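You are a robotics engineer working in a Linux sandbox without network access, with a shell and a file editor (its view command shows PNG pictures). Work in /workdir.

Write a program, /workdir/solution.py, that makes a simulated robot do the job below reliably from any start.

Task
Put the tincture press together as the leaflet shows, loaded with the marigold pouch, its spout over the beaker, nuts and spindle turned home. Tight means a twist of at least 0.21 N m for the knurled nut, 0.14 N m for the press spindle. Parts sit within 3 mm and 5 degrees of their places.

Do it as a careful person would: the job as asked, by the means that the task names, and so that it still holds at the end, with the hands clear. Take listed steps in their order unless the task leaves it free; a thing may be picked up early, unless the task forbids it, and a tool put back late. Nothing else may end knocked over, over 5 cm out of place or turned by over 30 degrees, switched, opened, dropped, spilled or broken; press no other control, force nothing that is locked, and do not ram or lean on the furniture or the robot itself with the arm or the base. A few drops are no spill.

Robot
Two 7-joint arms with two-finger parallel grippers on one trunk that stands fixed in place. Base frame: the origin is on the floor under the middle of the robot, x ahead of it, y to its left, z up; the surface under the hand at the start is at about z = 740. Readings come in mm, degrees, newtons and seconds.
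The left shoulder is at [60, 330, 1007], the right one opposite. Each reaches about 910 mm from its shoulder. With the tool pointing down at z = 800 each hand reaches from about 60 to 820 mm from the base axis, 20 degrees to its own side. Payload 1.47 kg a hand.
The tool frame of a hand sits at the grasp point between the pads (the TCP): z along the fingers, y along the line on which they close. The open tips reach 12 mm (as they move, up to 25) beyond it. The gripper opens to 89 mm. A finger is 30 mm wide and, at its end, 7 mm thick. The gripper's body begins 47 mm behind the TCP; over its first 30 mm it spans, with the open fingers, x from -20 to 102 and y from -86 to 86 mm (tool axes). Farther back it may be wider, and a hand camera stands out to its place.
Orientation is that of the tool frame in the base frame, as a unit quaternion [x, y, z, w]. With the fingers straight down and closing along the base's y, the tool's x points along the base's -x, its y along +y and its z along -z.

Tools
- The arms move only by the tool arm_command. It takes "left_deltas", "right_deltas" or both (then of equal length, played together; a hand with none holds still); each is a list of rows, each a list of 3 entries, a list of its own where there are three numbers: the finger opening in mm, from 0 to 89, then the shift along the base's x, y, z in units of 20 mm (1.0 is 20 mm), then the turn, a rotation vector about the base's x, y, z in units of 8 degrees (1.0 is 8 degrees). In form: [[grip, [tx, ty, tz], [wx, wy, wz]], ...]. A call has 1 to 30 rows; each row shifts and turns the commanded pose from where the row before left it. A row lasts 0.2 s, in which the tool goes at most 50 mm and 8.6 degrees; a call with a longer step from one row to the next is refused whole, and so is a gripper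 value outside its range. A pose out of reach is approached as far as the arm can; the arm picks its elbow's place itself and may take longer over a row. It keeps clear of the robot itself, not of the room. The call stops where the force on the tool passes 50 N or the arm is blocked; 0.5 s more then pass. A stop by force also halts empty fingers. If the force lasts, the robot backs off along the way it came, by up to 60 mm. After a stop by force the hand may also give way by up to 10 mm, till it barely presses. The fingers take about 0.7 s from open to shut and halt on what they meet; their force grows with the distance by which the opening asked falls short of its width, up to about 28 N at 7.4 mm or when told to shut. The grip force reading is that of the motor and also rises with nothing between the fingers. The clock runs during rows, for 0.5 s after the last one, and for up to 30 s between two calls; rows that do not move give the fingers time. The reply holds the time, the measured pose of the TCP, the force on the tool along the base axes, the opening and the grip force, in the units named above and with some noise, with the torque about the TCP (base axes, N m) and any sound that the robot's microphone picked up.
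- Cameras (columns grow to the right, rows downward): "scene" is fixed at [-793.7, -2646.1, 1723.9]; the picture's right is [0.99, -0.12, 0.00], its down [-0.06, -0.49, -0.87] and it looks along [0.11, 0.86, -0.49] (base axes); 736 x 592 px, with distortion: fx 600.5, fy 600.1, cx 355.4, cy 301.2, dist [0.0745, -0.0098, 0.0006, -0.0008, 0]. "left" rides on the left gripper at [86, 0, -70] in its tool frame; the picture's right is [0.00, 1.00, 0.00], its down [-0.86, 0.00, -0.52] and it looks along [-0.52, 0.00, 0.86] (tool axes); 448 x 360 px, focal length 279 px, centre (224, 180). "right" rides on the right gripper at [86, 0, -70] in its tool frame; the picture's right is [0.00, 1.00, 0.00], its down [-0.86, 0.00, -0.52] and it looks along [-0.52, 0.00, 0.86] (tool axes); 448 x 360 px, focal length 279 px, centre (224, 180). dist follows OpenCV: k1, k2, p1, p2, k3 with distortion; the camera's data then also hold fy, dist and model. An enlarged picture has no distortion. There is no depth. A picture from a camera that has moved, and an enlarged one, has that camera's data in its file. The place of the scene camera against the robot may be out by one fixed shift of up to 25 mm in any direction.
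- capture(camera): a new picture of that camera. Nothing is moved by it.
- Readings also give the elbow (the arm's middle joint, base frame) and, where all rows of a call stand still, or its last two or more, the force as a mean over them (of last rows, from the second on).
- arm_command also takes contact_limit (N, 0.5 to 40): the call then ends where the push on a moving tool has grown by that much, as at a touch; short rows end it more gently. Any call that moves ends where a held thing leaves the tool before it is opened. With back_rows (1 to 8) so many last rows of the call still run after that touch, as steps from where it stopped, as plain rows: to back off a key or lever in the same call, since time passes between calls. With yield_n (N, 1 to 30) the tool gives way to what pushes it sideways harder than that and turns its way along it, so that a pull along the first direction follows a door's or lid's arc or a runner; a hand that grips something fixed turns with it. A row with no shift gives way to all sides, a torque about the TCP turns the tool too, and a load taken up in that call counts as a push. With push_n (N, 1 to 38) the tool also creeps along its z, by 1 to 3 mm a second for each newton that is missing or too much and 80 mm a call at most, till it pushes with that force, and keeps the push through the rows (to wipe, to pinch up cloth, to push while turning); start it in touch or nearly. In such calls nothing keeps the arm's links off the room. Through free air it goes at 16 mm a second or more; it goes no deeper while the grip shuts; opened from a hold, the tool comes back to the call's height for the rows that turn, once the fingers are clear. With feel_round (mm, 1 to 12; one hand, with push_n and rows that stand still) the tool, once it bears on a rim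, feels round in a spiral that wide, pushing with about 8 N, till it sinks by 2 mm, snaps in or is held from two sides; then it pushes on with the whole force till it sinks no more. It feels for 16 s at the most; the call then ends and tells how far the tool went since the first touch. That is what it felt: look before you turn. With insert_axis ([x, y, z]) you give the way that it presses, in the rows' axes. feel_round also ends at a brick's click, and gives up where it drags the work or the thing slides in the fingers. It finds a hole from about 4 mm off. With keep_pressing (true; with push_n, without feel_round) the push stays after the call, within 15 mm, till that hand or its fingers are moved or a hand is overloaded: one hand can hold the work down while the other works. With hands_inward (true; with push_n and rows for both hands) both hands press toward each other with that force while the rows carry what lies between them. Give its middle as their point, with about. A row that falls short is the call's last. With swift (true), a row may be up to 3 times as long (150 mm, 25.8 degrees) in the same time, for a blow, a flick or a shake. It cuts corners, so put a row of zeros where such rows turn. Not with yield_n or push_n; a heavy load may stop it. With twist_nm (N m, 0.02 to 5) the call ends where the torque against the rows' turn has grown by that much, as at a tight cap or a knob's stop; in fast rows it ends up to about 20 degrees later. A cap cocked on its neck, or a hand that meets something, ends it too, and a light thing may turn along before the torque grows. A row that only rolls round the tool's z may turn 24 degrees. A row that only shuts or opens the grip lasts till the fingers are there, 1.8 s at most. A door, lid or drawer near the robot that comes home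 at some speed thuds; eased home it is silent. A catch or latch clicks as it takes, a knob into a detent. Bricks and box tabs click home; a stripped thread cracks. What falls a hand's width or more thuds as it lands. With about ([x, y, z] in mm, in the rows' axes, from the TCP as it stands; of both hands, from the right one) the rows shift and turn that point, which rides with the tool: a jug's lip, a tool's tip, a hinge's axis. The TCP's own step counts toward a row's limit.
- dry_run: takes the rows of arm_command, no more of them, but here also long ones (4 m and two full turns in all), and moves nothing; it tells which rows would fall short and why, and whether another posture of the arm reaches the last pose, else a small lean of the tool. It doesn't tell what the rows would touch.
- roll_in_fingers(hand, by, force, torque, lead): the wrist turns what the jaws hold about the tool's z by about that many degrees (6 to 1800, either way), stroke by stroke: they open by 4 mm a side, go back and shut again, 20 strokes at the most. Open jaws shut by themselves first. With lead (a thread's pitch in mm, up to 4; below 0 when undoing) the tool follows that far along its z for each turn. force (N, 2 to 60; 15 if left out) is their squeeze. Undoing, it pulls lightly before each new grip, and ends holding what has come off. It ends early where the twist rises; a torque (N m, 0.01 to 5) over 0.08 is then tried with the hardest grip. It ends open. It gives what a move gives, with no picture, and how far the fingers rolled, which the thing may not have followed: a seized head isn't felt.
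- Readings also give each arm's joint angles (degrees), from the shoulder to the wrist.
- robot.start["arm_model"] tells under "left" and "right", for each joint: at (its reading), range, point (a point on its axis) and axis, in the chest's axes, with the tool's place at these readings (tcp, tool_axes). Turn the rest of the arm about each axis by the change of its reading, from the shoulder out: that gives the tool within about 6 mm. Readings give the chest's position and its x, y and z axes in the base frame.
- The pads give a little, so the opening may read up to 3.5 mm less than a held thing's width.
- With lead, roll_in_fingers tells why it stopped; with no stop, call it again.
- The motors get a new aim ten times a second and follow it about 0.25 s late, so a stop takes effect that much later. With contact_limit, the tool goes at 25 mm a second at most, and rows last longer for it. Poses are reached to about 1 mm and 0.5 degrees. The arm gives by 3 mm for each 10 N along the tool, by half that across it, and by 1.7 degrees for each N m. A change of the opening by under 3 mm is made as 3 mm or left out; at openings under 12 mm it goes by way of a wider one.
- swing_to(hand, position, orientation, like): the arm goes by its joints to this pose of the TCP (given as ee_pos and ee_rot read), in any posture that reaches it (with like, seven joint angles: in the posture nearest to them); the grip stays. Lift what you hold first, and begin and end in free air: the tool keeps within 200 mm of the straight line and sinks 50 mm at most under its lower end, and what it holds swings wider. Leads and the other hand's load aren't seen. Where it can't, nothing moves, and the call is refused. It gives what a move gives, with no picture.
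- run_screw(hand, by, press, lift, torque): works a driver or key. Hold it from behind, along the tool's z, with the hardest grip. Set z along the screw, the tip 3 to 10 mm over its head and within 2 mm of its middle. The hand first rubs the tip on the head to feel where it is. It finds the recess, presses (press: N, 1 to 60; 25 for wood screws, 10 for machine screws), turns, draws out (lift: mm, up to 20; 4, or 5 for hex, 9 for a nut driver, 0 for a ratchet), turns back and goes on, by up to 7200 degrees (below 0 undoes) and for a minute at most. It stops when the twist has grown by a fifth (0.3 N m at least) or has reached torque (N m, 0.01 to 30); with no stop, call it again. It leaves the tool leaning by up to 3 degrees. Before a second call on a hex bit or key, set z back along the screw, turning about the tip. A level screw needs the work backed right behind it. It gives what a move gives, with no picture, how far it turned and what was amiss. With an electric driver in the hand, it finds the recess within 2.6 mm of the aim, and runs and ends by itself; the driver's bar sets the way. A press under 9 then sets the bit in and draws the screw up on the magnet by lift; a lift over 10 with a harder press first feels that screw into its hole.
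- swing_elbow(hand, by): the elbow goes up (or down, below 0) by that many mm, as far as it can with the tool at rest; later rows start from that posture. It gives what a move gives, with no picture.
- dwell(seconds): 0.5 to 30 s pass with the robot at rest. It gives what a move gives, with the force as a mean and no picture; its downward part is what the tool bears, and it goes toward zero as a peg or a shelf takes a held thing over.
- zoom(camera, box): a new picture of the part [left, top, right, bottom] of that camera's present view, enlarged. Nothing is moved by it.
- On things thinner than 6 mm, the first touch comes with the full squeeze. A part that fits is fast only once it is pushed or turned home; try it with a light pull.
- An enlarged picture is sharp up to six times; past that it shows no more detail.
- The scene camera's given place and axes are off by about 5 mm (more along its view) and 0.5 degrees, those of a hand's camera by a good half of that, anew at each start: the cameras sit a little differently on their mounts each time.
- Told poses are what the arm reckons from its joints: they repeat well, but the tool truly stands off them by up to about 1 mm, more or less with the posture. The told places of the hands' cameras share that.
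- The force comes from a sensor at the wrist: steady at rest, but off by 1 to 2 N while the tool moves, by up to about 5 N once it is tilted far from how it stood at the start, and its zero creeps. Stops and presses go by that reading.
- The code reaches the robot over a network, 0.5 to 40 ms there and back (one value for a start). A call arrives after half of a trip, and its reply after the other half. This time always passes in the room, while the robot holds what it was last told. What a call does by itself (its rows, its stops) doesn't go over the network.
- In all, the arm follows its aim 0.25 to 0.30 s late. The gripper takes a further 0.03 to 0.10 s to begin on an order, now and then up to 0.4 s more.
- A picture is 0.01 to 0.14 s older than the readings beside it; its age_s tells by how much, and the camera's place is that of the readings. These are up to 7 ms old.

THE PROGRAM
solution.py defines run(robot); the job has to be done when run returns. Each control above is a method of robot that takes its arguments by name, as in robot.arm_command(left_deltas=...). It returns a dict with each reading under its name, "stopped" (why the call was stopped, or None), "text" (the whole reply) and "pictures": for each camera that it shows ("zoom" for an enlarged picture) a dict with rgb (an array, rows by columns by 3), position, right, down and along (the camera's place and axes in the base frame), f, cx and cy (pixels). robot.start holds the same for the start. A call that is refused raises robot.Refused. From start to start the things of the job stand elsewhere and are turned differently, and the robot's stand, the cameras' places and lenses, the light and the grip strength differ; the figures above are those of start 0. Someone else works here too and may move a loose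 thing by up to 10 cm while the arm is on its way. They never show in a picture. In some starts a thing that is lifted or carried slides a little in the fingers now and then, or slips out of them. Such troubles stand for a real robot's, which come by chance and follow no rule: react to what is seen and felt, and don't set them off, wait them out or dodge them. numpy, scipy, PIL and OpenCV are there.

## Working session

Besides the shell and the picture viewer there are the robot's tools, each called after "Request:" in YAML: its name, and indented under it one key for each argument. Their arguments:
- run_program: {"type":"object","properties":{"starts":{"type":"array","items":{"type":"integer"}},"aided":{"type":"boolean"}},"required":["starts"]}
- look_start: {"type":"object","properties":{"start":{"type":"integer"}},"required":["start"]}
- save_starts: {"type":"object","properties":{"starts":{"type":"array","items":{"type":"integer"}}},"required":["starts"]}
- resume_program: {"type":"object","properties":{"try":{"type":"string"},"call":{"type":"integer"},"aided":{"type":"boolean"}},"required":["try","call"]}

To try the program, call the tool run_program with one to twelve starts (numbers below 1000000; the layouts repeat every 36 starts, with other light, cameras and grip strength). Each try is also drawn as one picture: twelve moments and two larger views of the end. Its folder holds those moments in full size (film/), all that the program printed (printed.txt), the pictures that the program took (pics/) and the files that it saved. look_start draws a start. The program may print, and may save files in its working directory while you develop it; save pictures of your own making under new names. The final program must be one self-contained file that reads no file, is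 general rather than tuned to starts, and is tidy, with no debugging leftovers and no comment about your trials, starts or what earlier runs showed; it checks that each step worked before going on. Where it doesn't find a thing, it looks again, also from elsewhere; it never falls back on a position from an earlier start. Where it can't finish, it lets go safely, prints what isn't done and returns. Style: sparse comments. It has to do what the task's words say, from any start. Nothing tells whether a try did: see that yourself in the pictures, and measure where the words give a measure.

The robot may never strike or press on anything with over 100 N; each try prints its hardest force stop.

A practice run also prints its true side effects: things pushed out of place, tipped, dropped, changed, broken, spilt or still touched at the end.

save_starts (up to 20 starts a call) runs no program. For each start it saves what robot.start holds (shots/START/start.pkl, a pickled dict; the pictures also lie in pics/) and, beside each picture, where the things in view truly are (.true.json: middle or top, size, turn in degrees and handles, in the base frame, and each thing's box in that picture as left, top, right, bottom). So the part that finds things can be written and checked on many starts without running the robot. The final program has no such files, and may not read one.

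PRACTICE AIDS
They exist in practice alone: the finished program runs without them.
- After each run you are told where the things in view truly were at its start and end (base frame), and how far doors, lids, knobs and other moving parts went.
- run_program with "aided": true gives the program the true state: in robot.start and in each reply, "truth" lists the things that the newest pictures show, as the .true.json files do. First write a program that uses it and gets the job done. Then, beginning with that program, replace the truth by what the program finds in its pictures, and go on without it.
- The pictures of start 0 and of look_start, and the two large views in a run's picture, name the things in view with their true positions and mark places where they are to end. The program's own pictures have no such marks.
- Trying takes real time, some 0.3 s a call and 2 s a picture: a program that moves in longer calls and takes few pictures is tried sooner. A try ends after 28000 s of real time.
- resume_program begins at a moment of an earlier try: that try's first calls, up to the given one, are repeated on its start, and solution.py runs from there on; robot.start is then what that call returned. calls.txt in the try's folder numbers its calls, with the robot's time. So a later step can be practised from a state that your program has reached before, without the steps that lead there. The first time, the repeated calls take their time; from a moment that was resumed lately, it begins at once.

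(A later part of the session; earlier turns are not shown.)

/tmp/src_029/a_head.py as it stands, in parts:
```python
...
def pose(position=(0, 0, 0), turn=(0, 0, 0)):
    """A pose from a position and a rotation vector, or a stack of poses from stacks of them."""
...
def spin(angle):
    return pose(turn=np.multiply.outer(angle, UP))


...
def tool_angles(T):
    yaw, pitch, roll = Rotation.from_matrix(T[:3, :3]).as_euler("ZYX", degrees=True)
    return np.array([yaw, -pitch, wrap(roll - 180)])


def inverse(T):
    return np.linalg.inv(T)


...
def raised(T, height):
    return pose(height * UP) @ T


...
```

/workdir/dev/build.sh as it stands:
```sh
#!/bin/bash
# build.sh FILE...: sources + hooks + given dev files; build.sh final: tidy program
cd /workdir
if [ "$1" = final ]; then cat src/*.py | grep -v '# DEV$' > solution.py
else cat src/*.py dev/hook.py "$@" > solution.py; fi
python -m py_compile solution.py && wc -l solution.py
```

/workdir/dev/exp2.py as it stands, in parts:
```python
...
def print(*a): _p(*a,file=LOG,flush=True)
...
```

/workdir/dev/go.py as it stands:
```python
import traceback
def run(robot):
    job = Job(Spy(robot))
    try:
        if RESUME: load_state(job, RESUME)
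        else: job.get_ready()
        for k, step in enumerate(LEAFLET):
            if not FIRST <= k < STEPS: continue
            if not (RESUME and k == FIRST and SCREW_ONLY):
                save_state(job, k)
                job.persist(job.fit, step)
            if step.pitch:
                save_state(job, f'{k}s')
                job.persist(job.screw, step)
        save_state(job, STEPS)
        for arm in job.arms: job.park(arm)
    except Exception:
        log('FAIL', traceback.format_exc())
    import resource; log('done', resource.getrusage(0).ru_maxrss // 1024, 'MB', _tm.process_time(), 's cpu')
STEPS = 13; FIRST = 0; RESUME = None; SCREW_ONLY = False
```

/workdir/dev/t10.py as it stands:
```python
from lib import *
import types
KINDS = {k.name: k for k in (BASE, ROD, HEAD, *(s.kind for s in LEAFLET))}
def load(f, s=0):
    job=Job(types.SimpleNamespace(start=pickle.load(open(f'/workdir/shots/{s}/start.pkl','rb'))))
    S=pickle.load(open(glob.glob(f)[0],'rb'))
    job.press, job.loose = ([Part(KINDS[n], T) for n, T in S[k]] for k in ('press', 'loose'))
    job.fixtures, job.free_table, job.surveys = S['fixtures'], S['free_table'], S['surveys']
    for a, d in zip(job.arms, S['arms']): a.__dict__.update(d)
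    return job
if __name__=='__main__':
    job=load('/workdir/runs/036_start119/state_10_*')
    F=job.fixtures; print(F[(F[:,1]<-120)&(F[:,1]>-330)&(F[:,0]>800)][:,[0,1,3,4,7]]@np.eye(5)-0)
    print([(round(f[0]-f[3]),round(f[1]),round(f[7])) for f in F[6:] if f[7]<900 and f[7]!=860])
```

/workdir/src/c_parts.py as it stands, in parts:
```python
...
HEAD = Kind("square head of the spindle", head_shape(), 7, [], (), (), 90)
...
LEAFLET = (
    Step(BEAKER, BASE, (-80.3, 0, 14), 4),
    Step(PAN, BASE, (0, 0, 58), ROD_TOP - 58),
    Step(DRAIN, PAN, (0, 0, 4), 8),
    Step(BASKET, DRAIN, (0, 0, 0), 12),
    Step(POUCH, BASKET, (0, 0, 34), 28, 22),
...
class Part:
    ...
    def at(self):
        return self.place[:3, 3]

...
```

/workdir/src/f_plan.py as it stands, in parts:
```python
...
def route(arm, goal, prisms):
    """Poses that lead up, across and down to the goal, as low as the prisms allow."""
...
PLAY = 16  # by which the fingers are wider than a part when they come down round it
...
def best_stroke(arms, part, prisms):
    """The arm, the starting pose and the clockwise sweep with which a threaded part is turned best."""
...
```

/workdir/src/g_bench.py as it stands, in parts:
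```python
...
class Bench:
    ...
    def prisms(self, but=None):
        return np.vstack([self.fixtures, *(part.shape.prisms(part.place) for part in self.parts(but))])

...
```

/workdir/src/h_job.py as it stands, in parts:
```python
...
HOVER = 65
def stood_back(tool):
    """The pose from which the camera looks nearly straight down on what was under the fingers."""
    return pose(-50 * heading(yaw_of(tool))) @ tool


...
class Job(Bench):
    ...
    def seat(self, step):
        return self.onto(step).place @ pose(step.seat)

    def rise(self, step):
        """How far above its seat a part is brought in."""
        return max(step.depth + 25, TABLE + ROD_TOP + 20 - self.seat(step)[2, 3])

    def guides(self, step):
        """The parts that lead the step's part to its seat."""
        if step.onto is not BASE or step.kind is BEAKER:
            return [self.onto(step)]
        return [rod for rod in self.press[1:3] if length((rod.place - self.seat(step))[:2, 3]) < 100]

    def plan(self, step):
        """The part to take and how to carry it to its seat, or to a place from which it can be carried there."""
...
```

Request:
run_program:
  starts: [144,145,146,147,148,149,150,151,155]
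  aided: true

```text
start 144: the program ran to its end; ended at 76 s after 103 calls; force stops 0; side effects: none; picture: runs/040_start144/film.png
truly, at the start (base frame, mm): small beaker middle [364.0, -181.0, 759.0], turned 38.0 degrees; juice pan middle [467.0, 150.0, 750.0], turned 100.0 degrees; drain plate middle [678.0, -17.0, 746.0], turned -45.0 degrees; press basket middle [716.0, 262.0, 771.0], turned 30.0 degrees; marigold pouch middle [698.0, 383.0, 761.0], turned 99.0 degrees; pressing plate middle [621.0, 145.0, 752.0], turned -169.0 degrees; spacer tube middle [588.0, -255.0, 804.0], turned -90.0 degrees; spacer tube middle [588.0, -310.0, 804.0], turned -90.0 degrees; crossbar middle [448.0, -281.0, 752.0], turned -161.0 degrees; handwheel middle [456.0, -390.0, 750.0], turned 27.0 degrees; knurled nut middle [368.0, -119.0, 748.0], turned 78.0 degrees; knurled nut middle [713.0, -344.0, 748.0], turned -61.0 degrees; press spindle middle [588.0, -380.0, 802.0], turned -90.0 degrees; press base middle [526.0, -80.0, 846.0], turned -90.0 degrees
truly, at the end (base frame, mm): small beaker middle [364.0, -181.0, 759.0], turned 38.0 degrees; juice pan middle [467.0, 150.0, 750.0], turned 100.0 degrees; drain plate middle [678.0, -17.0, 746.0], turned -45.0 degrees; press basket middle [716.0, 262.0, 771.0], turned 30.0 degrees; marigold pouch middle [698.0, 383.0, 761.0], turned 99.0 degrees; pressing plate middle [621.0, 145.0, 752.0], turned -169.0 degrees; spacer tube middle [588.0, -255.0, 804.0], turned -90.0 degrees; spacer tube middle [588.0, -310.0, 804.0], turned -90.0 degrees; crossbar middle [448.0, -281.0, 752.0], turned -161.0 degrees; handwheel middle [456.0, -390.0, 750.0], turned 27.0 degrees; knurled nut middle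 [368.0, -119.0, 748.0], turned 78.0 degrees; knurled nut middle [713.0, -344.0, 748.0], turned -61.0 degrees; press spindle middle [588.0, -380.0, 802.0], turned -90.0 degrees; press base middle [526.0, -80.0, 846.0], turned -90.0 degrees

start 145: the program ran to its end; ended at 75 s after 103 calls; force stops 0; side effects: none; picture: runs/040_start145/film.png
truly, at the start (base frame, mm): small beaker middle [348.0, -122.0, 759.0], turned -150.0 degrees; juice pan middle [431.0, 224.0, 750.0], turned 171.0 degrees; drain plate middle [575.0, 252.0, 746.0], turned 139.0 degrees; press basket middle [714.0, 319.0, 771.0], turned 5.0 degrees; marigold pouch middle [531.0, 372.0, 761.0], turned -127.0 degrees; pressing plate middle [625.0, 135.0, 752.0], turned 141.0 degrees; spacer tube middle [588.0, -205.0, 804.0], turned -90.0 degrees; spacer tube middle [588.0, -260.0, 804.0], turned -90.0 degrees; crossbar middle [652.0, -461.0, 752.0], turned 96.0 degrees; handwheel middle [469.0, -267.0, 750.0], turned 157.0 degrees; knurled nut middle [633.0, -272.0, 748.0], turned 154.0 degrees; knurled nut middle [404.0, -20.0, 748.0], turned -82.0 degrees; press spindle middle [588.0, -330.0, 802.0], turned -90.0 degrees; press base middle [526.0, -30.0, 846.0], turned -90.0 degrees; leaflet middle [801.0, -4.0, 873.0], turned -90.0 degrees
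truly, at the end (base frame, mm): small beaker middle [348.0, -122.0, 759.0], turned -150.0 degrees; juice pan middle [431.0, 224.0, 750.0], turned 171.0 degrees; drain plate middle [575.0, 252.0, 746.0], turned 139.0 degrees; press basket middle [714.0, 319.0, 771.0], turned 5.0 degrees; marigold pouch middle [531.0, 372.0, 761.0], turned -127.0 degrees; pressing plate middle [625.0, 135.0, 752.0], turned 141.0 degrees; spacer tube middle [588.0, -205.0, 804.0], turned -90.0 degrees; spacer tube middle [588.0, -260.0, 804.0], turned -90.0 degrees; crossbar middle [652.0, -461.0, 752.0], turned 96.0 degrees; handwheel middle [469.0, -267.0, 750.0], turned 157.0 degrees; knurled nut middle [404.0, -20.0, 748.0], turned -82.0 degrees; press spindle middle [588.0, -330.0, 802.0], turned -90.0 degrees; press base middle [526.0, -30.0, 846.0], turned -90.0 degrees; leaflet middle [801.0, -4.0, 873.0], turned -90.0 degrees

start 146: the program ran to its end; ended at 73 s after 103 calls; force stops 0; side effects: none; picture: runs/040_start146/film.png
truly, at the start (base frame, mm): small beaker middle [502.0, -93.0, 759.0], turned 104.0 degrees; juice pan middle [574.0, 269.0, 750.0], turned -14.0 degrees; drain plate middle [843.0, -86.0, 746.0], turned -37.0 degrees; press basket middle [522.0, 42.0, 771.0], turned -83.0 degrees; marigold pouch middle [769.0, 346.0, 761.0], turned -152.0 degrees; pressing plate middle [779.0, 201.0, 752.0], turned -157.0 degrees; spacer tube middle [738.0, -205.0, 804.0], turned -90.0 degrees; spacer tube middle [738.0, -260.0, 804.0], turned -90.0 degrees; crossbar middle [836.0, -251.0, 752.0], turned 108.0 degrees; handwheel middle [631.0, -268.0, 750.0], turned 105.0 degrees; knurled nut middle [760.0, -401.0, 748.0],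 turned 165.0 degrees; knurled nut middle [473.0, -231.0, 748.0], turned -130.0 degrees; press spindle middle [738.0, -330.0, 802.0], turned -90.0 degrees; press base middle [676.0, -30.0, 846.0], turned -90.0 degrees
truly, at the end (base frame, mm): small beaker middle [502.0, -93.0, 759.0], turned 104.0 degrees; juice pan middle [574.0, 269.0, 750.0], turned -14.0 degrees; drain plate middle [843.0, -86.0, 746.0], turned -37.0 degrees; press basket middle [522.0, 42.0, 771.0], turned -83.0 degrees; marigold pouch middle [769.0, 346.0, 761.0], turned -152.0 degrees; pressing plate middle [779.0, 201.0, 752.0], turned -157.0 degrees; spacer tube middle [738.0, -205.0, 804.0], turned -90.0 degrees; spacer tube middle [738.0, -260.0, 804.0], turned -90.0 degrees; crossbar middle [836.0, -251.0, 752.0], turned 108.0 degrees; handwheel middle [631.0, -268.0, 750.0], turned 105.0 degrees; knurled nut middle [760.0, -401.0, 748.0], turned 165.0 degrees; knurled nut middle [473.0, -231.0, 748.0], turned -130.0 degrees; press spindle middle [738.0, -330.0, 802.0], turned -90.0 degrees; press base middle [676.0, -30.0, 846.0], turned -90.0 degrees

start 147: the program ran to its end; ended at 108 s after 161 calls; force stops 0; side effects: none; picture: runs/040_start147/film.png
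truly, at the start (base frame, mm): small beaker middle [606.0, -188.0, 759.0], turned -94.0 degrees; juice pan middle [584.0, 227.0, 750.0], turned 91.0 degrees; drain plate middle [713.0, 330.0, 746.0], turned -107.0 degrees; press basket middle [729.0, 165.0, 771.0], turned 117.0 degrees; marigold pouch middle [798.0, 357.0, 761.0], turned -138.0 degrees; pressing plate middle [453.0, 45.0, 752.0], turned -172.0 degrees; spacer tube middle [688.0, -205.0, 804.0], turned -90.0 degrees; spacer tube middle [688.0, -260.0, 804.0], turned -90.0 degrees; crossbar middle [779.0, -230.0, 752.0], turned 56.0 degrees; handwheel middle [829.0, -400.0, 750.0], turned 80.0 degrees; knurled nut middle [549.0, -210.0, 748.0], turned 12.0 degrees; knurled nut middle [429.0, -226.0, 748.0], turned -115.0 degrees; press spindle middle [688.0, -330.0, 802.0], turned -90.0 degrees; press base middle [626.0, -30.0, 846.0], turned -90.0 degrees
truly, at the end (base frame, mm): small beaker middle [606.0, -188.0, 759.0], turned -94.0 degrees; juice pan middle [584.0, 227.0, 750.0], turned 91.0 degrees; drain plate middle [713.0, 330.0, 746.0], turned -107.0 degrees; press basket middle [729.0, 165.0, 771.0], turned 117.0 degrees; marigold pouch middle [798.0, 357.0, 761.0], turned -138.0 degrees; pressing plate middle [453.0, 45.0, 752.0], turned -172.0 degrees; spacer tube middle [688.0, -205.0, 804.0], turned -90.0 degrees; spacer tube middle [688.0, -260.0, 804.0], turned -90.0 degrees; crossbar middle [779.0, -230.0, 752.0], turned 56.0 degrees; handwheel middle [829.0, -400.0, 750.0], turned 80.0 degrees; knurled nut middle [549.0, -210.0, 748.0], turned 12.0 degrees; knurled nut middle [429.0, -226.0, 748.0], turned -115.0 degrees; press spindle middle [688.0, -330.0, 802.0], turned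 -90.0 degrees

start 148: the program ran to its end; ended at 72 s after 102 calls; force stops 0; side effects: none; picture: runs/040_start148/film.png
truly, at the start (base frame, mm): small beaker middle [607.0, 14.0, 759.0], turned 12.0 degrees; juice pan middle [372.0, 417.0, 750.0], turned -114.0 degrees; drain plate middle [649.0, 544.0, 746.0], turned -3.0 degrees; press basket middle [381.0, 225.0, 771.0], turned 169.0 degrees; marigold pouch middle [537.0, 264.0, 761.0], turned 75.0 degrees; pressing plate middle [326.0, -75.0, 752.0], turned -142.0 degrees; spacer tube middle [538.0, -105.0, 804.0], turned -90.0 degrees; spacer tube middle [538.0, -160.0, 804.0], turned -90.0 degrees; crossbar middle [374.0, -218.0, 752.0], turned 105.0 degrees; handwheel middle [640.0, -113.0, 750.0], turned 101.0 degrees; knurled nut middle [558.0, -62.0, 748.0], turned -94.0 degrees; press spindle middle [538.0, -230.0, 802.0], turned -90.0 degrees; press base middle [476.0, 70.0, 846.0], turned -90.0 degrees; leaflet middle [767.0, 169.0, 873.0], turned -96.0 degrees
truly, at the end (base frame, mm): small beaker middle [607.0, 14.0, 759.0], turned 12.0 degrees; juice pan middle [372.0, 417.0, 750.0], turned -114.0 degrees; drain plate middle [649.0, 544.0, 746.0], turned -3.0 degrees; press basket middle [381.0, 225.0, 771.0], turned 169.0 degrees; marigold pouch middle [537.0, 264.0, 761.0], turned 75.0 degrees; pressing plate middle [326.0, -75.0, 752.0], turned -142.0 degrees; spacer tube middle [538.0, -105.0, 804.0], turned -90.0 degrees; spacer tube middle [538.0, -160.0, 804.0], turned -90.0 degrees; crossbar middle [374.0, -218.0, 752.0], turned 105.0 degrees; handwheel middle [640.0, -113.0, 750.0], turned 101.0 degrees; knurled nut middle [305.0, 92.0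, 748.0], turned -68.0 degrees; knurled nut middle [558.0, -62.0, 748.0], turned -94.0 degrees; press spindle middle [538.0, -230.0, 802.0], turned -90.0 degrees; press base middle [476.0, 70.0, 846.0], turned -90.0 degrees; leaflet middle [767.0, 169.0, 873.0], turned -96.0 degrees

start 149: the program ran to its end; ended at 73 s after 103 calls; force stops 0; side effects: none; picture: runs/040_start149/film.png
truly, at the start (base frame, mm): small beaker middle [541.0, -113.0, 759.0], turned -135.0 degrees; juice pan middle [487.0, 325.0, 750.0], turned -174.0 degrees; drain plate middle [731.0, 176.0, 746.0], turned 134.0 degrees; press basket middle [524.0, 512.0, 771.0], turned 74.0 degrees; marigold pouch middle [631.0, 310.0, 761.0], turned -96.0 degrees; pressing plate middle [412.0, 116.0, 752.0], turned -75.0 degrees; spacer tube middle [638.0, -105.0, 804.0], turned -90.0 degrees; spacer tube middle [638.0, -160.0, 804.0], turned -90.0 degrees; crossbar middle [558.0, -356.0, 752.0], turned -2.0 degrees; handwheel middle [515.0, -255.0, 750.0], turned 123.0 degrees; knurled nut middle [682.0, -99.0, 748.0], turned -53.0 degrees; knurled nut middle [443.0, -90.0, 748.0], turned 10.0 degrees; press spindle middle [638.0, -230.0, 802.0], turned -90.0 degrees; press base middle [576.0, 70.0, 846.0], turned -90.0 degrees
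truly, at the end (base frame, mm): small beaker middle [541.0, -113.0, 759.0], turned -135.0 degrees; juice pan middle [487.0, 325.0, 750.0], turned -174.0 degrees; drain plate middle [731.0, 176.0, 746.0], turned 134.0 degrees; press basket middle [524.0, 512.0, 771.0], turned 74.0 degrees; marigold pouch middle [631.0, 310.0, 761.0], turned -96.0 degrees; pressing plate middle [412.0, 116.0, 752.0], turned -75.0 degrees; spacer tube middle [638.0, -105.0, 804.0], turned -90.0 degrees; spacer tube middle [638.0, -160.0, 804.0], turned -90.0 degrees; crossbar middle [558.0, -356.0, 752.0], turned -2.0 degrees; handwheel middle [515.0, -255.0, 750.0], turned 123.0 degrees; knurled nut middle [682.0, -99.0, 748.0], turned -53.0 degrees; knurled nut middle [443.0, -90.0, 748.0], turned 10.0 degrees; press spindle middle [638.0, -230.0, 802.0], turned -90.0 degrees; press base middle [576.0, 70.0, 846.0], turned -90.0 degrees

start 150: the program ran to its end; ended at 76 s after 103 calls; force stops 0; side effects: none; picture: runs/040_start150/film.png
truly, at the start (base frame, mm): small beaker middle [369.0, -271.0, 759.0], turned -169.0 degrees; juice pan middle [392.0, 190.0, 750.0], turned 60.0 degrees; drain plate middle [661.0, 109.0, 746.0], turned 9.0 degrees; press basket middle [756.0, 264.0, 771.0], turned 44.0 degrees; marigold pouch middle [590.0, 191.0, 761.0], turned 16.0 degrees; pressing plate middle [327.0, 33.0, 752.0], turned 125.0 degrees; spacer tube middle [588.0, -205.0, 804.0], turned -90.0 degrees; spacer tube middle [588.0, -260.0, 804.0], turned -90.0 degrees; crossbar middle [654.0, -320.0, 752.0], turned -77.0 degrees; handwheel middle [424.0, -400.0, 750.0], turned 26.0 degrees; knurled nut middle [358.0, -155.0, 748.0], turned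 94.0 degrees; knurled nut middle [537.0, -214.0, 748.0], turned 75.0 degrees; press spindle middle [588.0, -330.0, 802.0], turned -90.0 degrees; press base middle [526.0, -30.0, 846.0], turned -90.0 degrees; leaflet middle [869.0, -80.0, 873.0], turned -89.0 degrees
truly, at the end (base frame, mm): small beaker middle [369.0, -271.0, 759.0], turned -169.0 degrees; juice pan middle [392.0, 190.0, 750.0], turned 60.0 degrees; drain plate middle [661.0, 109.0, 746.0], turned 9.0 degrees; press basket middle [756.0, 264.0, 771.0], turned 44.0 degrees; marigold pouch middle [590.0, 191.0, 761.0], turned 16.0 degrees; pressing plate middle [327.0, 33.0, 752.0], turned 125.0 degrees; spacer tube middle [588.0, -205.0, 804.0], turned -90.0 degrees; spacer tube middle [588.0, -260.0, 804.0], turned -90.0 degrees; crossbar middle [654.0, -320.0, 752.0], turned -77.0 degrees; handwheel middle [424.0, -400.0, 750.0], turned 26.0 degrees; knurled nut middle [358.0, -155.0, 748.0], turned 94.0 degrees; knurled nut middle [537.0, -214.0, 748.0], turned 75.0 degrees; press spindle middle [588.0, -330.0, 802.0], turned -90.0 degrees; press base middle [526.0, -30.0, 846.0], turned -90.0 degrees

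start 151: the program ran to its end; ended at 72 s after 103 calls; force stops 0; side effects: none; picture: runs/040_start151/film.png
truly, at the start (base frame, mm): small beaker middle [485.0, 33.0, 759.0], turned -168.0 degrees; juice pan middle [560.0, 304.0, 750.0], turned 67.0 degrees; drain plate middle [495.0, 107.0, 746.0], turned 96.0 degrees; press basket middle [718.0, 136.0, 771.0], turned -39.0 degrees; marigold pouch middle [757.0, 328.0, 761.0], turned -173.0 degrees; pressing plate middle [813.0, 211.0, 752.0], turned 15.0 degrees; spacer tube middle [738.0, -205.0, 804.0], turned -90.0 degrees; spacer tube middle [738.0, -260.0, 804.0], turned -90.0 degrees; crossbar middle [634.0, -267.0, 752.0], turned 96.0 degrees; handwheel middle [732.0, -472.0, 750.0], turned 50.0 degrees; knurled nut middle [793.0, -114.0, 748.0], turned 72.0 degrees; knurled nut middle [475.0, -176.0, 748.0], turned -23.0 degrees; press spindle middle [738.0, -330.0, 802.0], turned -90.0 degrees
truly, at the end (base frame, mm): small beaker middle [485.0, 33.0, 759.0], turned -168.0 degrees; juice pan middle [560.0, 304.0, 750.0], turned 67.0 degrees; drain plate middle [495.0, 107.0, 746.0], turned 96.0 degrees; press basket middle [718.0, 136.0, 771.0], turned -39.0 degrees; marigold pouch middle [757.0, 328.0, 761.0], turned -173.0 degrees; spacer tube middle [738.0, -205.0, 804.0], turned -90.0 degrees; spacer tube middle [738.0, -260.0, 804.0], turned -90.0 degrees; crossbar middle [634.0, -267.0, 752.0], turned 96.0 degrees; handwheel middle [732.0, -472.0, 750.0], turned 50.0 degrees; knurled nut middle [793.0, -114.0, 748.0], turned 72.0 degrees; knurled nut middle [475.0, -176.0, 748.0], turned -23.0 degrees; press spindle middle [738.0, -330.0, 802.0], turned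 -90.0 degrees; press base middle [676.0, -30.0, 846.0], turned -90.0 degrees

start 155: the program ran to its end; ended at 70 s after 102 calls; force stops 0; side effects: none; picture: runs/040_start155/film.png
truly, at the start (base frame, mm): small beaker middle [756.0, -285.0, 759.0], turned -120.0 degrees; juice pan middle [518.0, 148.0, 750.0], turned -176.0 degrees; drain plate middle [486.0, 18.0, 746.0], turned 158.0 degrees; press basket middle [782.0, 345.0, 771.0], turned 57.0 degrees; marigold pouch middle [675.0, 164.0, 761.0], turned -159.0 degrees; pressing plate middle [767.0, -127.0, 752.0], turned 114.0 degrees; spacer tube middle [688.0, -255.0, 804.0], turned -90.0 degrees; spacer tube middle [688.0, -310.0, 804.0], turned -90.0 degrees; crossbar middle [615.0, -392.0, 752.0], turned 94.0 degrees; handwheel middle [490.0, -352.0, 750.0], turned 36.0 degrees; knurled nut middle [459.0, -226.0, 748.0], turned -18.0 degrees; knurled nut middle [878.0, -250.0, 748.0], turned -156.0 degrees; press spindle middle [688.0, -380.0, 802.0], turned -90.0 degrees; press base middle [626.0, -80.0, 846.0], turned -90.0 degrees
truly, at the end (base frame, mm): small beaker middle [756.0, -285.0, 759.0], turned -120.0 degrees; juice pan middle [518.0, 148.0, 750.0], turned -176.0 degrees; drain plate middle [486.0, 18.0, 746.0], turned 158.0 degrees; press basket middle [782.0, 345.0, 771.0], turned 57.0 degrees; marigold pouch middle [675.0, 164.0, 761.0], turned -159.0 degrees; pressing plate middle [767.0, -127.0, 752.0], turned 114.0 degrees; spacer tube middle [688.0, -255.0, 804.0], turned -90.0 degrees; spacer tube middle [688.0, -310.0, 804.0], turned -90.0 degrees; crossbar middle [615.0, -392.0, 752.0], turned 94.0 degrees; handwheel middle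 [490.0, -352.0, 750.0], turned 36.0 degrees; knurled nut middle [459.0, -226.0, 748.0], turned -18.0 degrees; knurled nut middle [878.0, -250.0, 748.0], turned -156.0 degrees; press spindle middle [688.0, -380.0, 802.0], turned -90.0 degrees; press base middle [626.0, -80.0, 846.0], turned -90.0 degrees
```

```bash
cd /workdir/dev; for d in ../runs/040*; do echo $d $(grep SURVEY $d/log.txt | cut -d']' -f2-) $(grep -c FAIL $d/log.txt) $(grep spotted $d/log.txt | awk '{print $(NF-4)" "$(NF-5)}' | tr ' ' '\n' | grep '^0\.' | sort -n | head -2); done; cat > t17.py <<'E'
from t10 import *
import time
def hop(job,arm,goal):
    arm.aim=route(arm,goal,job.prisms())[-1]
import lib
for f in sorted(sum((glob.glob(f'/workdir/runs/{a}/state_0_*') for a in sys.argv[1:]),[])):
    job=load(f); line=f'{f.split("/")[3]} {job.press[0].at[:2].astype(int)} F{len(job.fixtures)} '; t0=time.process_time(); cost=[0]
    lib.log=lambda *a: cost.__setitem__(0,a[3]) if a[0]=='PLAN' else None
    for st in LEAFLET:
        k=st.kind
        if st.onto is HEAD: job.press.append(Part(HEAD,raised(job.press[-1].place,99)@spin(20)))
        try:
            for _ in range(3):
                part,c,direct=job.plan(st); arm=c.arm; arm.gap=arm.opening=c.width+PLAY
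                if cost[0]>60 or not direct: line+=f"{k.name.split()[-1][:4]} {arm.hand[0]}{tool_angles(c.hold)[1]:.0f} w{c.width}:{cost[0]:.0f}{'' if direct else ' RELAY'+str(c.target[:2,3].astype(int))} "
                for a in job.arms: a.aim=a.rest
                if direct:
                    over=raised(c.target,job.rise(st))@c.hold; g=job.guides(st)
                    for stand in ([stood_back(over)] if len(g)==1 else [stood_back(pose((r.at-over[:3,3])*(1,1,0))@over) for r in g]): hop(job,arm,stand)
                    hop(job,arm,raised(c.target,st.depth+25)@c.hold)
                hop(job,arm,raised(c.source@c.hold,HOVER))
                job.loose.remove(part); arm.load,arm.grasp=part,inverse(c.hold); arm.gap=arm.opening=c.width; arm.aim=raised(c.source@c.hold,k.lift)
                if direct: hop(job,arm,stood_back(over)); hop(job,arm,over)
                else: hop(job,arm,raised(c.target,k.lift)@c.hold)
                arm.load=None; part.place=raised(c.target,-st.sink*direct); (job.press if direct else job.loose).append(part)
                if direct: break
            if st.pitch:
                a,start,sweep=best_stroke(job.arms,part,job.prisms(but=part))
                if sweep<100: line+=f'sweep {k.name[-3:]} {a.hand[0]}{sweep} '
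                a.aim=a.rest; hop(job,a,raised(start,35+st.sink))
        except Trouble as e:
            line+=f'!!! {k.name}: {e} '
            for a in job.arms: a.load=None
            job.press.append(Part(k,raised(job.seat(st),-st.sink)))
    print(line,f'{time.process_time()-t0:.0f}s',flush=True)
E
python t17.py "040*"
```

```text
../runs/040_start144 SURVEY missing [] odd {} 0 0.63 0.65
../runs/040_start145 SURVEY missing [] odd {} 0 0.69 0.72
../runs/040_start146 SURVEY missing [] odd {} 0 0.64 0.67
../runs/040_start147 SURVEY missing ['knurled nut'] odd {} SURVEY missing [] odd {} 0 0.6 0.66
../runs/040_start148 SURVEY missing [] odd {} 0 0.48 0.53
../runs/040_start149 SURVEY missing [] odd {} 0 0.59 0.64
../runs/040_start150 SURVEY missing [] odd {} 0 0.65 0.67
../runs/040_start151 SURVEY missing [] odd {} 0 0.68 0.68
../runs/040_start155 SURVEY missing [] odd {} 0 0.58 0.64
040_start144 [558 -79] F56  2s
040_start145 [558 -29] F76  2s
040_start146 [708 -29] F46 pan l-0 w4.9:82 RELAY[580 180] plat r36 w51.3:65 cros r20 w23.7:98 RELAY[580 180]  4s
040_start147 [657 -30] F72  2s
040_start148 [508  70] F82  3s
040_start149 [608  70] F52  2s
040_start150 [558 -30] F74  2s
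040_start151 [707 -30] F72 pan l-0 w4.9:79 RELAY[580 220]  2s
040_start155 [657 -79] F72  2s
```

```bash
cd /workdir
dev/build.sh dev/go.py
```

```text
1770 solution.py
```

Request:
run_program:
  starts: [153,156,157,158,159,160,161,191]
  aided: true

```text
start 153: the program ran to its end; ended at 1384 s after 949 calls; force stops 0; side effects: none; picture: runs/041_start153/film.png
truly, at the start (base frame, mm): small beaker middle [515.0, -236.0, 759.0], turned 50.0 degrees; juice pan middle [508.0, 398.0, 750.0], turned 52.0 degrees; drain plate middle [741.0, 252.0, 746.0], turned 42.0 degrees; press basket middle [676.0, 475.0, 771.0], turned -167.0 degrees; marigold pouch middle [646.0, 231.0, 761.0], turned -148.0 degrees; pressing plate middle [492.0, 197.0, 752.0], turned -138.0 degrees; spacer tube middle [688.0, -105.0, 804.0], turned -90.0 degrees; spacer tube middle [688.0, -160.0, 804.0], turned -90.0 degrees; crossbar middle [592.0, -227.0, 752.0], turned 89.0 degrees; handwheel middle [773.0, -159.0, 750.0], turned 110.0 degrees; knurled nut middle [532.0, -372.0, 748.0], turned 177.0 degrees; knurled nut middle [517.0, -168.0, 748.0], turned -158.0 degrees; press spindle middle [688.0, -230.0, 802.0], turned -90.0 degrees; press base middle [626.0, 70.0, 846.0], turned -90.0 degrees
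truly, at the end (base frame, mm): small beaker middle [579.0, 69.0, 773.0], turned -31.0 degrees; juice pan middle [646.0, 70.0, 808.0], turned -90.0 degrees; press basket middle [659.0, 70.0, 833.0], turned 132.0 degrees; pressing plate middle [659.0, 70.0, 868.0], turned -72.0 degrees; spacer tube middle [658.0, 142.0, 859.0], turned -128.0 degrees; spacer tube middle [658.0, -2.0, 859.0], turned -129.0 degrees; crossbar middle [658.0, 70.0, 927.0], turned 90.0 degrees; handwheel middle [657.0, 70.0, 978.0], turned 157.0 degrees; knurled nut middle [658.0, -2.0, 939.0], turned -67.0 degrees; knurled nut middle [658.0, 142.0, 939.0], turned 85.0 degrees; press spindle middle [658.0, 70.0, 927.0], turned -113.0 degrees

start 156: the program ran to its end; ended at 1422 s after 966 calls; force stops 0; side effects: none; picture: runs/041_start156/film.png
truly, at the start (base frame, mm): small beaker middle [411.0, 218.0, 759.0], turned -86.0 degrees; juice pan middle [361.0, 404.0, 750.0], turned -64.0 degrees; drain plate middle [566.0, 289.0, 746.0], turned -78.0 degrees; press basket middle [621.0, 112.0, 771.0], turned 133.0 degrees; marigold pouch middle [527.0, 411.0, 761.0], turned -106.0 degrees; pressing plate middle [342.0, -56.0, 752.0], turned -47.0 degrees; spacer tube middle [538.0, -105.0, 804.0], turned -90.0 degrees; spacer tube middle [538.0, -160.0, 804.0], turned -90.0 degrees; crossbar middle [444.0, -235.0, 752.0], turned 89.0 degrees; handwheel middle [317.0, -167.0, 750.0], turned 9.0 degrees; knurled nut middle [432.0, -91.0, 748.0], turned -144.0 degrees; knurled nut middle [598.0, -5.0, 748.0], turned -16.0 degrees; press spindle middle [538.0, -230.0, 802.0], turned -90.0 degrees; press base middle [476.0, 70.0, 846.0], turned -90.0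 degrees; leaflet middle [807.0, 26.0, 873.0], turned -88.0 degrees
truly, at the end (base frame, mm): small beaker middle [428.0, 72.0, 773.0], turned -166.0 degrees; juice pan middle [496.0, 70.0, 808.0], turned -90.0 degrees; press basket middle [508.0, 71.0, 833.0], turned 31.0 degrees; marigold pouch middle [510.0, 70.0, 835.0], turned -148.0 degrees; pressing plate middle [508.0, 72.0, 868.0], turned -17.0 degrees; spacer tube middle [508.0, -2.0, 859.0], turned -92.0 degrees; spacer tube middle [508.0, 142.0, 859.0], turned -102.0 degrees; crossbar middle [508.0, 71.0, 927.0], turned 90.0 degrees; handwheel middle [508.0, 71.0, 978.0], turned 78.0 degrees; knurled nut middle [508.0, 142.0, 939.0], turned -100.0 degrees; knurled nut middle [508.0, -2.0, 939.0], turned 44.0 degrees; press spindle middle [508.0, 71.0, 927.0], turned 168.0 degrees

start 157: the program ran to its end; ended at 1330 s after 976 calls; force stops 0; side effects: press nut1 is still touched; picture: runs/041_start157/film.png
truly, at the start (base frame, mm): small beaker middle [696.0, 188.0, 759.0], turned 163.0 degrees; juice pan middle [394.0, 268.0, 750.0], turned -79.0 degrees; drain plate middle [602.0, 337.0, 746.0], turned 169.0 degrees; press basket middle [594.0, 215.0, 771.0], turned 109.0 degrees; marigold pouch middle [540.0, 448.0, 761.0], turned -113.0 degrees; pressing plate middle [403.0, -13.0, 752.0], turned -20.0 degrees; spacer tube middle [638.0, -155.0, 804.0], turned -90.0 degrees; spacer tube middle [638.0, -210.0, 804.0], turned -90.0 degrees; crossbar middle [512.0, -213.0, 752.0], turned -71.0 degrees; handwheel middle [405.0, -221.0, 750.0], turned 19.0 degrees; knurled nut middle [610.0, -351.0, 748.0], turned -94.0 degrees; knurled nut middle [691.0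, -122.0, 748.0], turned -137.0 degrees; press spindle middle [638.0, -280.0, 802.0], turned -90.0 degrees; press base middle [576.0, 20.0, 846.0], turned -90.0 degrees
truly, at the end (base frame, mm): small beaker middle [528.0, 19.0, 773.0], turned 128.0 degrees; juice pan middle [597.0, 21.0, 808.0], turned -90.0 degrees; drain plate middle [609.0, 20.0, 808.0], turned 147.0 degrees; press basket middle [609.0, 19.0, 833.0], turned 95.0 degrees; pressing plate middle [610.0, 18.0, 868.0], turned -31.0 degrees; spacer tube middle [608.0, -51.0, 859.0], turned -118.0 degrees; spacer tube middle [608.0, 93.0, 859.0], turned -141.0 degrees; crossbar middle [608.0, 20.0, 927.0], turned -90.0 degrees; handwheel middle [405.0, -221.0, 750.0], turned 19.0 degrees; knurled nut middle [608.0, 92.0, 939.0], turned 177.0 degrees; knurled nut middle [608.0, -52.0, 939.0], turned -162.0 degrees; press spindle middle [638.0, -280.0, 802.0], turned -90.0 degrees; press base middle [576.0, 20.0, 846.0], turned -90.0 degrees; leaflet middle [861.0, -27.0, 873.0], turned -93.0 degrees

start 158: the program ran to its end; ended at 1258 s after 905 calls; force stops 0; side effects: none; picture: runs/041_start158/film.png
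truly, at the start (base frame, mm): small beaker middle [575.0, -248.0, 759.0], turned -41.0 degrees; juice pan middle [464.0, 257.0, 750.0], turned 167.0 degrees; drain plate middle [747.0, 45.0, 746.0], turned 134.0 degrees; press basket middle [586.0, 404.0, 771.0], turned 70.0 degrees; marigold pouch middle [681.0, 273.0, 761.0], turned 74.0 degrees; pressing plate middle [395.0, -85.0, 752.0], turned 12.0 degrees; spacer tube middle [638.0, -205.0, 804.0], turned -90.0 degrees; spacer tube middle [638.0, -260.0, 804.0], turned -90.0 degrees; crossbar middle [757.0, -233.0, 752.0], turned -92.0 degrees; handwheel middle [451.0, -396.0, 750.0], turned 28.0 degrees; knurled nut middle [492.0, -280.0, 748.0], turned 2.0 degrees; knurled nut middle [571.0, -369.0, 748.0], turned -92.0 degrees; press spindle middle [638.0, -330.0, 802.0], turned -90.0 degrees; press base middle [576.0, -30.0, 846.0], turned -90.0 degrees
truly, at the end (base frame, mm): small beaker middle [528.0, -30.0, 773.0], turned -51.0 degrees; juice pan middle [597.0, -30.0, 808.0], turned -90.0 degrees; drain plate middle [609.0, -31.0, 808.0], turned -165.0 degrees; press basket middle [610.0, -31.0, 833.0], turned 89.0 degrees; marigold pouch middle [611.0, -34.0, 835.0], turned 84.0 degrees; pressing plate middle [610.0, -31.0, 868.0], turned 2.0 degrees; spacer tube middle [608.0, -102.0, 859.0], turned -108.0 degrees; spacer tube middle [608.0, 42.0, 859.0], turned -150.0 degrees; crossbar middle [607.0, -29.0, 927.0], turned -90.0 degrees; handwheel middle [451.0, -396.0, 750.0], turned 28.0 degrees; knurled nut middle [608.0, 42.0, 939.0], turned 110.0 degrees; knurled nut middle [608.0, -102.0, 939.0], turned -77.0 degrees; press spindle middle [638.0, -330.0, 802.0], turned -90.0 degrees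; press base middle [576.0, -30.0, 846.0], turned -90.0 degrees; leaflet middle [906.0, -12.0, 873.0], turned -91.0 degrees

start 159: the program ran to its end; ended at 1383 s after 901 calls; force stops 0; side effects: none; picture: runs/041_start159/film.png
truly, at the start (base frame, mm): small beaker middle [333.0, 7.0, 759.0], turned 93.0 degrees; juice pan middle [399.0, 333.0, 750.0], turned 151.0 degrees; drain plate middle [623.0, 117.0, 746.0], turned 105.0 degrees; press basket middle [615.0, 229.0, 771.0], turned 176.0 degrees; marigold pouch middle [598.0, 449.0, 761.0], turned -136.0 degrees; pressing plate middle [312.0, 129.0, 752.0], turned 156.0 degrees; spacer tube middle [538.0, -105.0, 804.0], turned -90.0 degrees; spacer tube middle [538.0, -160.0, 804.0], turned -90.0 degrees; crossbar middle [619.0, -36.0, 752.0], turned -111.0 degrees; handwheel middle [657.0, -280.0, 750.0], turned 16.0 degrees; knurled nut middle [475.0, -143.0, 748.0], turned -145.0 degrees; knurled nut middle [388.0, -171.0, 748.0], turned 67.0 degrees; press spindle middle [538.0, -230.0, 802.0], turned -90.0 degrees; press base middle [476.0, 70.0, 846.0], turned -90.0 degrees; yarrow jar middle [841.0, -357.0, 805.0], turned -82.0 degrees; marigold jar middle [858.0, -473.0, 805.0], turned -74.0 degrees
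truly, at the end (base frame, mm): small beaker middle [429.0, 70.0, 773.0], turned 44.0 degrees; juice pan middle [497.0, 69.0, 808.0], turned -90.0 degrees; press basket middle [509.0, 69.0, 833.0], turned 76.0 degrees; pressing plate middle [509.0, 70.0, 868.0], turned 155.0 degrees; spacer tube middle [508.0, -2.0, 859.0], turned -80.0 degrees; spacer tube middle [508.0, 142.0, 859.0], turned -101.0 degrees; crossbar middle [508.0, 70.0, 927.0], turned -90.0 degrees; handwheel middle [508.0, 70.0, 978.0], turned 80.0 degrees; knurled nut middle [508.0, -2.0, 939.0], turned 147.0 degrees; knurled nut middle [508.0, 142.0, 939.0], turned 101.0 degrees; press spindle middle [508.0, 70.0, 927.0], turned -9.0 degrees

start 160: the program ran to its end; ended at 1337 s after 871 calls; force stops 0; side effects: none; picture: runs/041_start160/film.png
truly, at the start (base frame, mm): small beaker middle [440.0, -84.0, 759.0], turned 6.0 degrees; juice pan middle [496.0, 313.0, 750.0], turned 78.0 degrees; drain plate middle [673.0, 245.0, 746.0], turned -73.0 degrees; press basket middle [765.0, 483.0, 771.0], turned -173.0 degrees; marigold pouch middle [680.0, 394.0, 761.0], turned 42.0 degrees; pressing plate middle [429.0, 88.0, 752.0], turned 131.0 degrees; spacer tube middle [688.0, -105.0, 804.0], turned -90.0 degrees; spacer tube middle [688.0, -160.0, 804.0], turned -90.0 degrees; crossbar middle [647.0, -62.0, 752.0], turned 180.0 degrees; handwheel middle [482.0, -347.0, 750.0], turned 91.0 degrees; knurled nut middle [486.0, -250.0, 748.0], turned 159.0 degrees; knurled nut middle [500.0, -120.0, 748.0], turned 173.0 degrees; press spindle middle [688.0, -230.0, 802.0], turned -90.0 degrees; press base middle [626.0, 70.0, 846.0], turned -90.0 degrees
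truly, at the end (base frame, mm): small beaker middle [579.0, 69.0, 773.0], turned 36.0 degrees; juice pan middle [647.0, 71.0, 808.0], turned -90.0 degrees; press basket middle [659.0, 70.0, 833.0], turned 137.0 degrees; pressing plate middle [658.0, 70.0, 868.0], turned 20.0 degrees; spacer tube middle [658.0, 142.0, 859.0], turned -128.0 degrees; spacer tube middle [658.0, -2.0, 859.0], turned -129.0 degrees; crossbar middle [657.0, 70.0, 927.0], turned 90.0 degrees; handwheel middle [657.0, 71.0, 978.0], turned -109.0 degrees; knurled nut middle [658.0, -2.0, 939.0], turned -178.0 degrees; knurled nut middle [658.0, 142.0, 939.0], turned -153.0 degrees; press spindle middle [657.0, 70.0, 927.0], turned -110.0 degrees

start 161: the program ran to its end; ended at 1357 s after 892 calls; force stops 0; side effects: none; picture: runs/041_start161/film.png
truly, at the start (base frame, mm): small beaker middle [439.0, -204.0, 759.0], turned 130.0 degrees; juice pan middle [538.0, 286.0, 750.0], turned 45.0 degrees; drain plate middle [712.0, -24.0, 746.0], turned 136.0 degrees; press basket middle [345.0, 233.0, 771.0], turned 148.0 degrees; marigold pouch middle [729.0, 103.0, 761.0], turned -134.0 degrees; pressing plate middle [423.0, 51.0, 752.0], turned -144.0 degrees; spacer tube middle [638.0, -155.0, 804.0], turned -90.0 degrees; spacer tube middle [638.0, -210.0, 804.0], turned -90.0 degrees; crossbar middle [543.0, -227.0, 752.0], turned -71.0 degrees; handwheel middle [438.0, -390.0, 750.0], turned 103.0 degrees; knurled nut middle [370.0, -85.0, 748.0], turned -142.0 degrees; knurled nut middle [766.0, -248.0, 748.0], turned 46.0 degrees; press spindle middle [638.0, -280.0, 802.0], turned -90.0 degrees; press base middle [576.0, 20.0, 846.0], turned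 -90.0 degrees
truly, at the end (base frame, mm): small beaker middle [529.0, 20.0, 773.0], turned -169.0 degrees; juice pan middle [596.0, 20.0, 808.0], turned -90.0 degrees; press basket middle [608.0, 19.0, 833.0], turned 117.0 degrees; marigold pouch middle [607.0, 20.0, 835.0], turned -131.0 degrees; pressing plate middle [608.0, 19.0, 868.0], turned -133.0 degrees; spacer tube middle [608.0, -52.0, 859.0], turned -118.0 degrees; spacer tube middle [608.0, 93.0, 859.0], turned -140.0 degrees; crossbar middle [608.0, 20.0, 927.0], turned -90.0 degrees; handwheel middle [608.0, 20.0, 978.0], turned 58.0 degrees; knurled nut middle [608.0, 92.0, 939.0], turned -127.0 degrees; knurled nut middle [608.0, -52.0, 939.0], turned -85.0 degrees; press spindle middle [608.0, 20.0, 927.0], turned -120.0 degrees

start 191: the program ran to its end; ended at 1348 s after 896 calls; force stops 0; side effects: none; picture: runs/041_start191/film.png
truly, at the start (base frame, mm): small beaker middle [756.0, -285.0, 759.0], turned -120.0 degrees; juice pan middle [518.0, 148.0, 750.0], turned -176.0 degrees; drain plate middle [486.0, 18.0, 746.0], turned 158.0 degrees; press basket middle [782.0, 345.0, 771.0], turned 57.0 degrees; marigold pouch middle [675.0, 164.0, 761.0], turned -159.0 degrees; pressing plate middle [767.0, -127.0, 752.0], turned 114.0 degrees; spacer tube middle [688.0, -255.0, 804.0], turned -90.0 degrees; spacer tube middle [688.0, -310.0, 804.0], turned -90.0 degrees; crossbar middle [615.0, -392.0, 752.0], turned 94.0 degrees; handwheel middle [490.0, -352.0, 750.0], turned 36.0 degrees; knurled nut middle [459.0, -226.0, 748.0], turned -18.0 degrees; knurled nut middle [878.0, -250.0, 748.0], turned -156.0 degrees; press spindle middle [688.0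, -380.0, 802.0], turned -90.0 degrees; press base middle [626.0, -80.0, 846.0], turned -90.0 degrees
truly, at the end (base frame, mm): small beaker middle [579.0, -80.0, 773.0], turned -120.0 degrees; juice pan middle [646.0, -80.0, 808.0], turned -90.0 degrees; press basket middle [657.0, -81.0, 833.0], turned 7.0 degrees; pressing plate middle [658.0, -80.0, 868.0], turned 103.0 degrees; spacer tube middle [658.0, -8.0, 859.0], turned -128.0 degrees; spacer tube middle [658.0, -152.0, 859.0], turned -1.0 degrees; crossbar middle [658.0, -80.0, 927.0], turned 90.0 degrees; handwheel middle [659.0, -80.0, 978.0], turned -91.0 degrees; knurled nut middle [658.0, -8.0, 939.0], turned 16.0 degrees; knurled nut middle [658.0, -152.0, 939.0], turned -129.0 degrees; press spindle middle [658.0, -80.0, 927.0], turned -91.0 degrees
```

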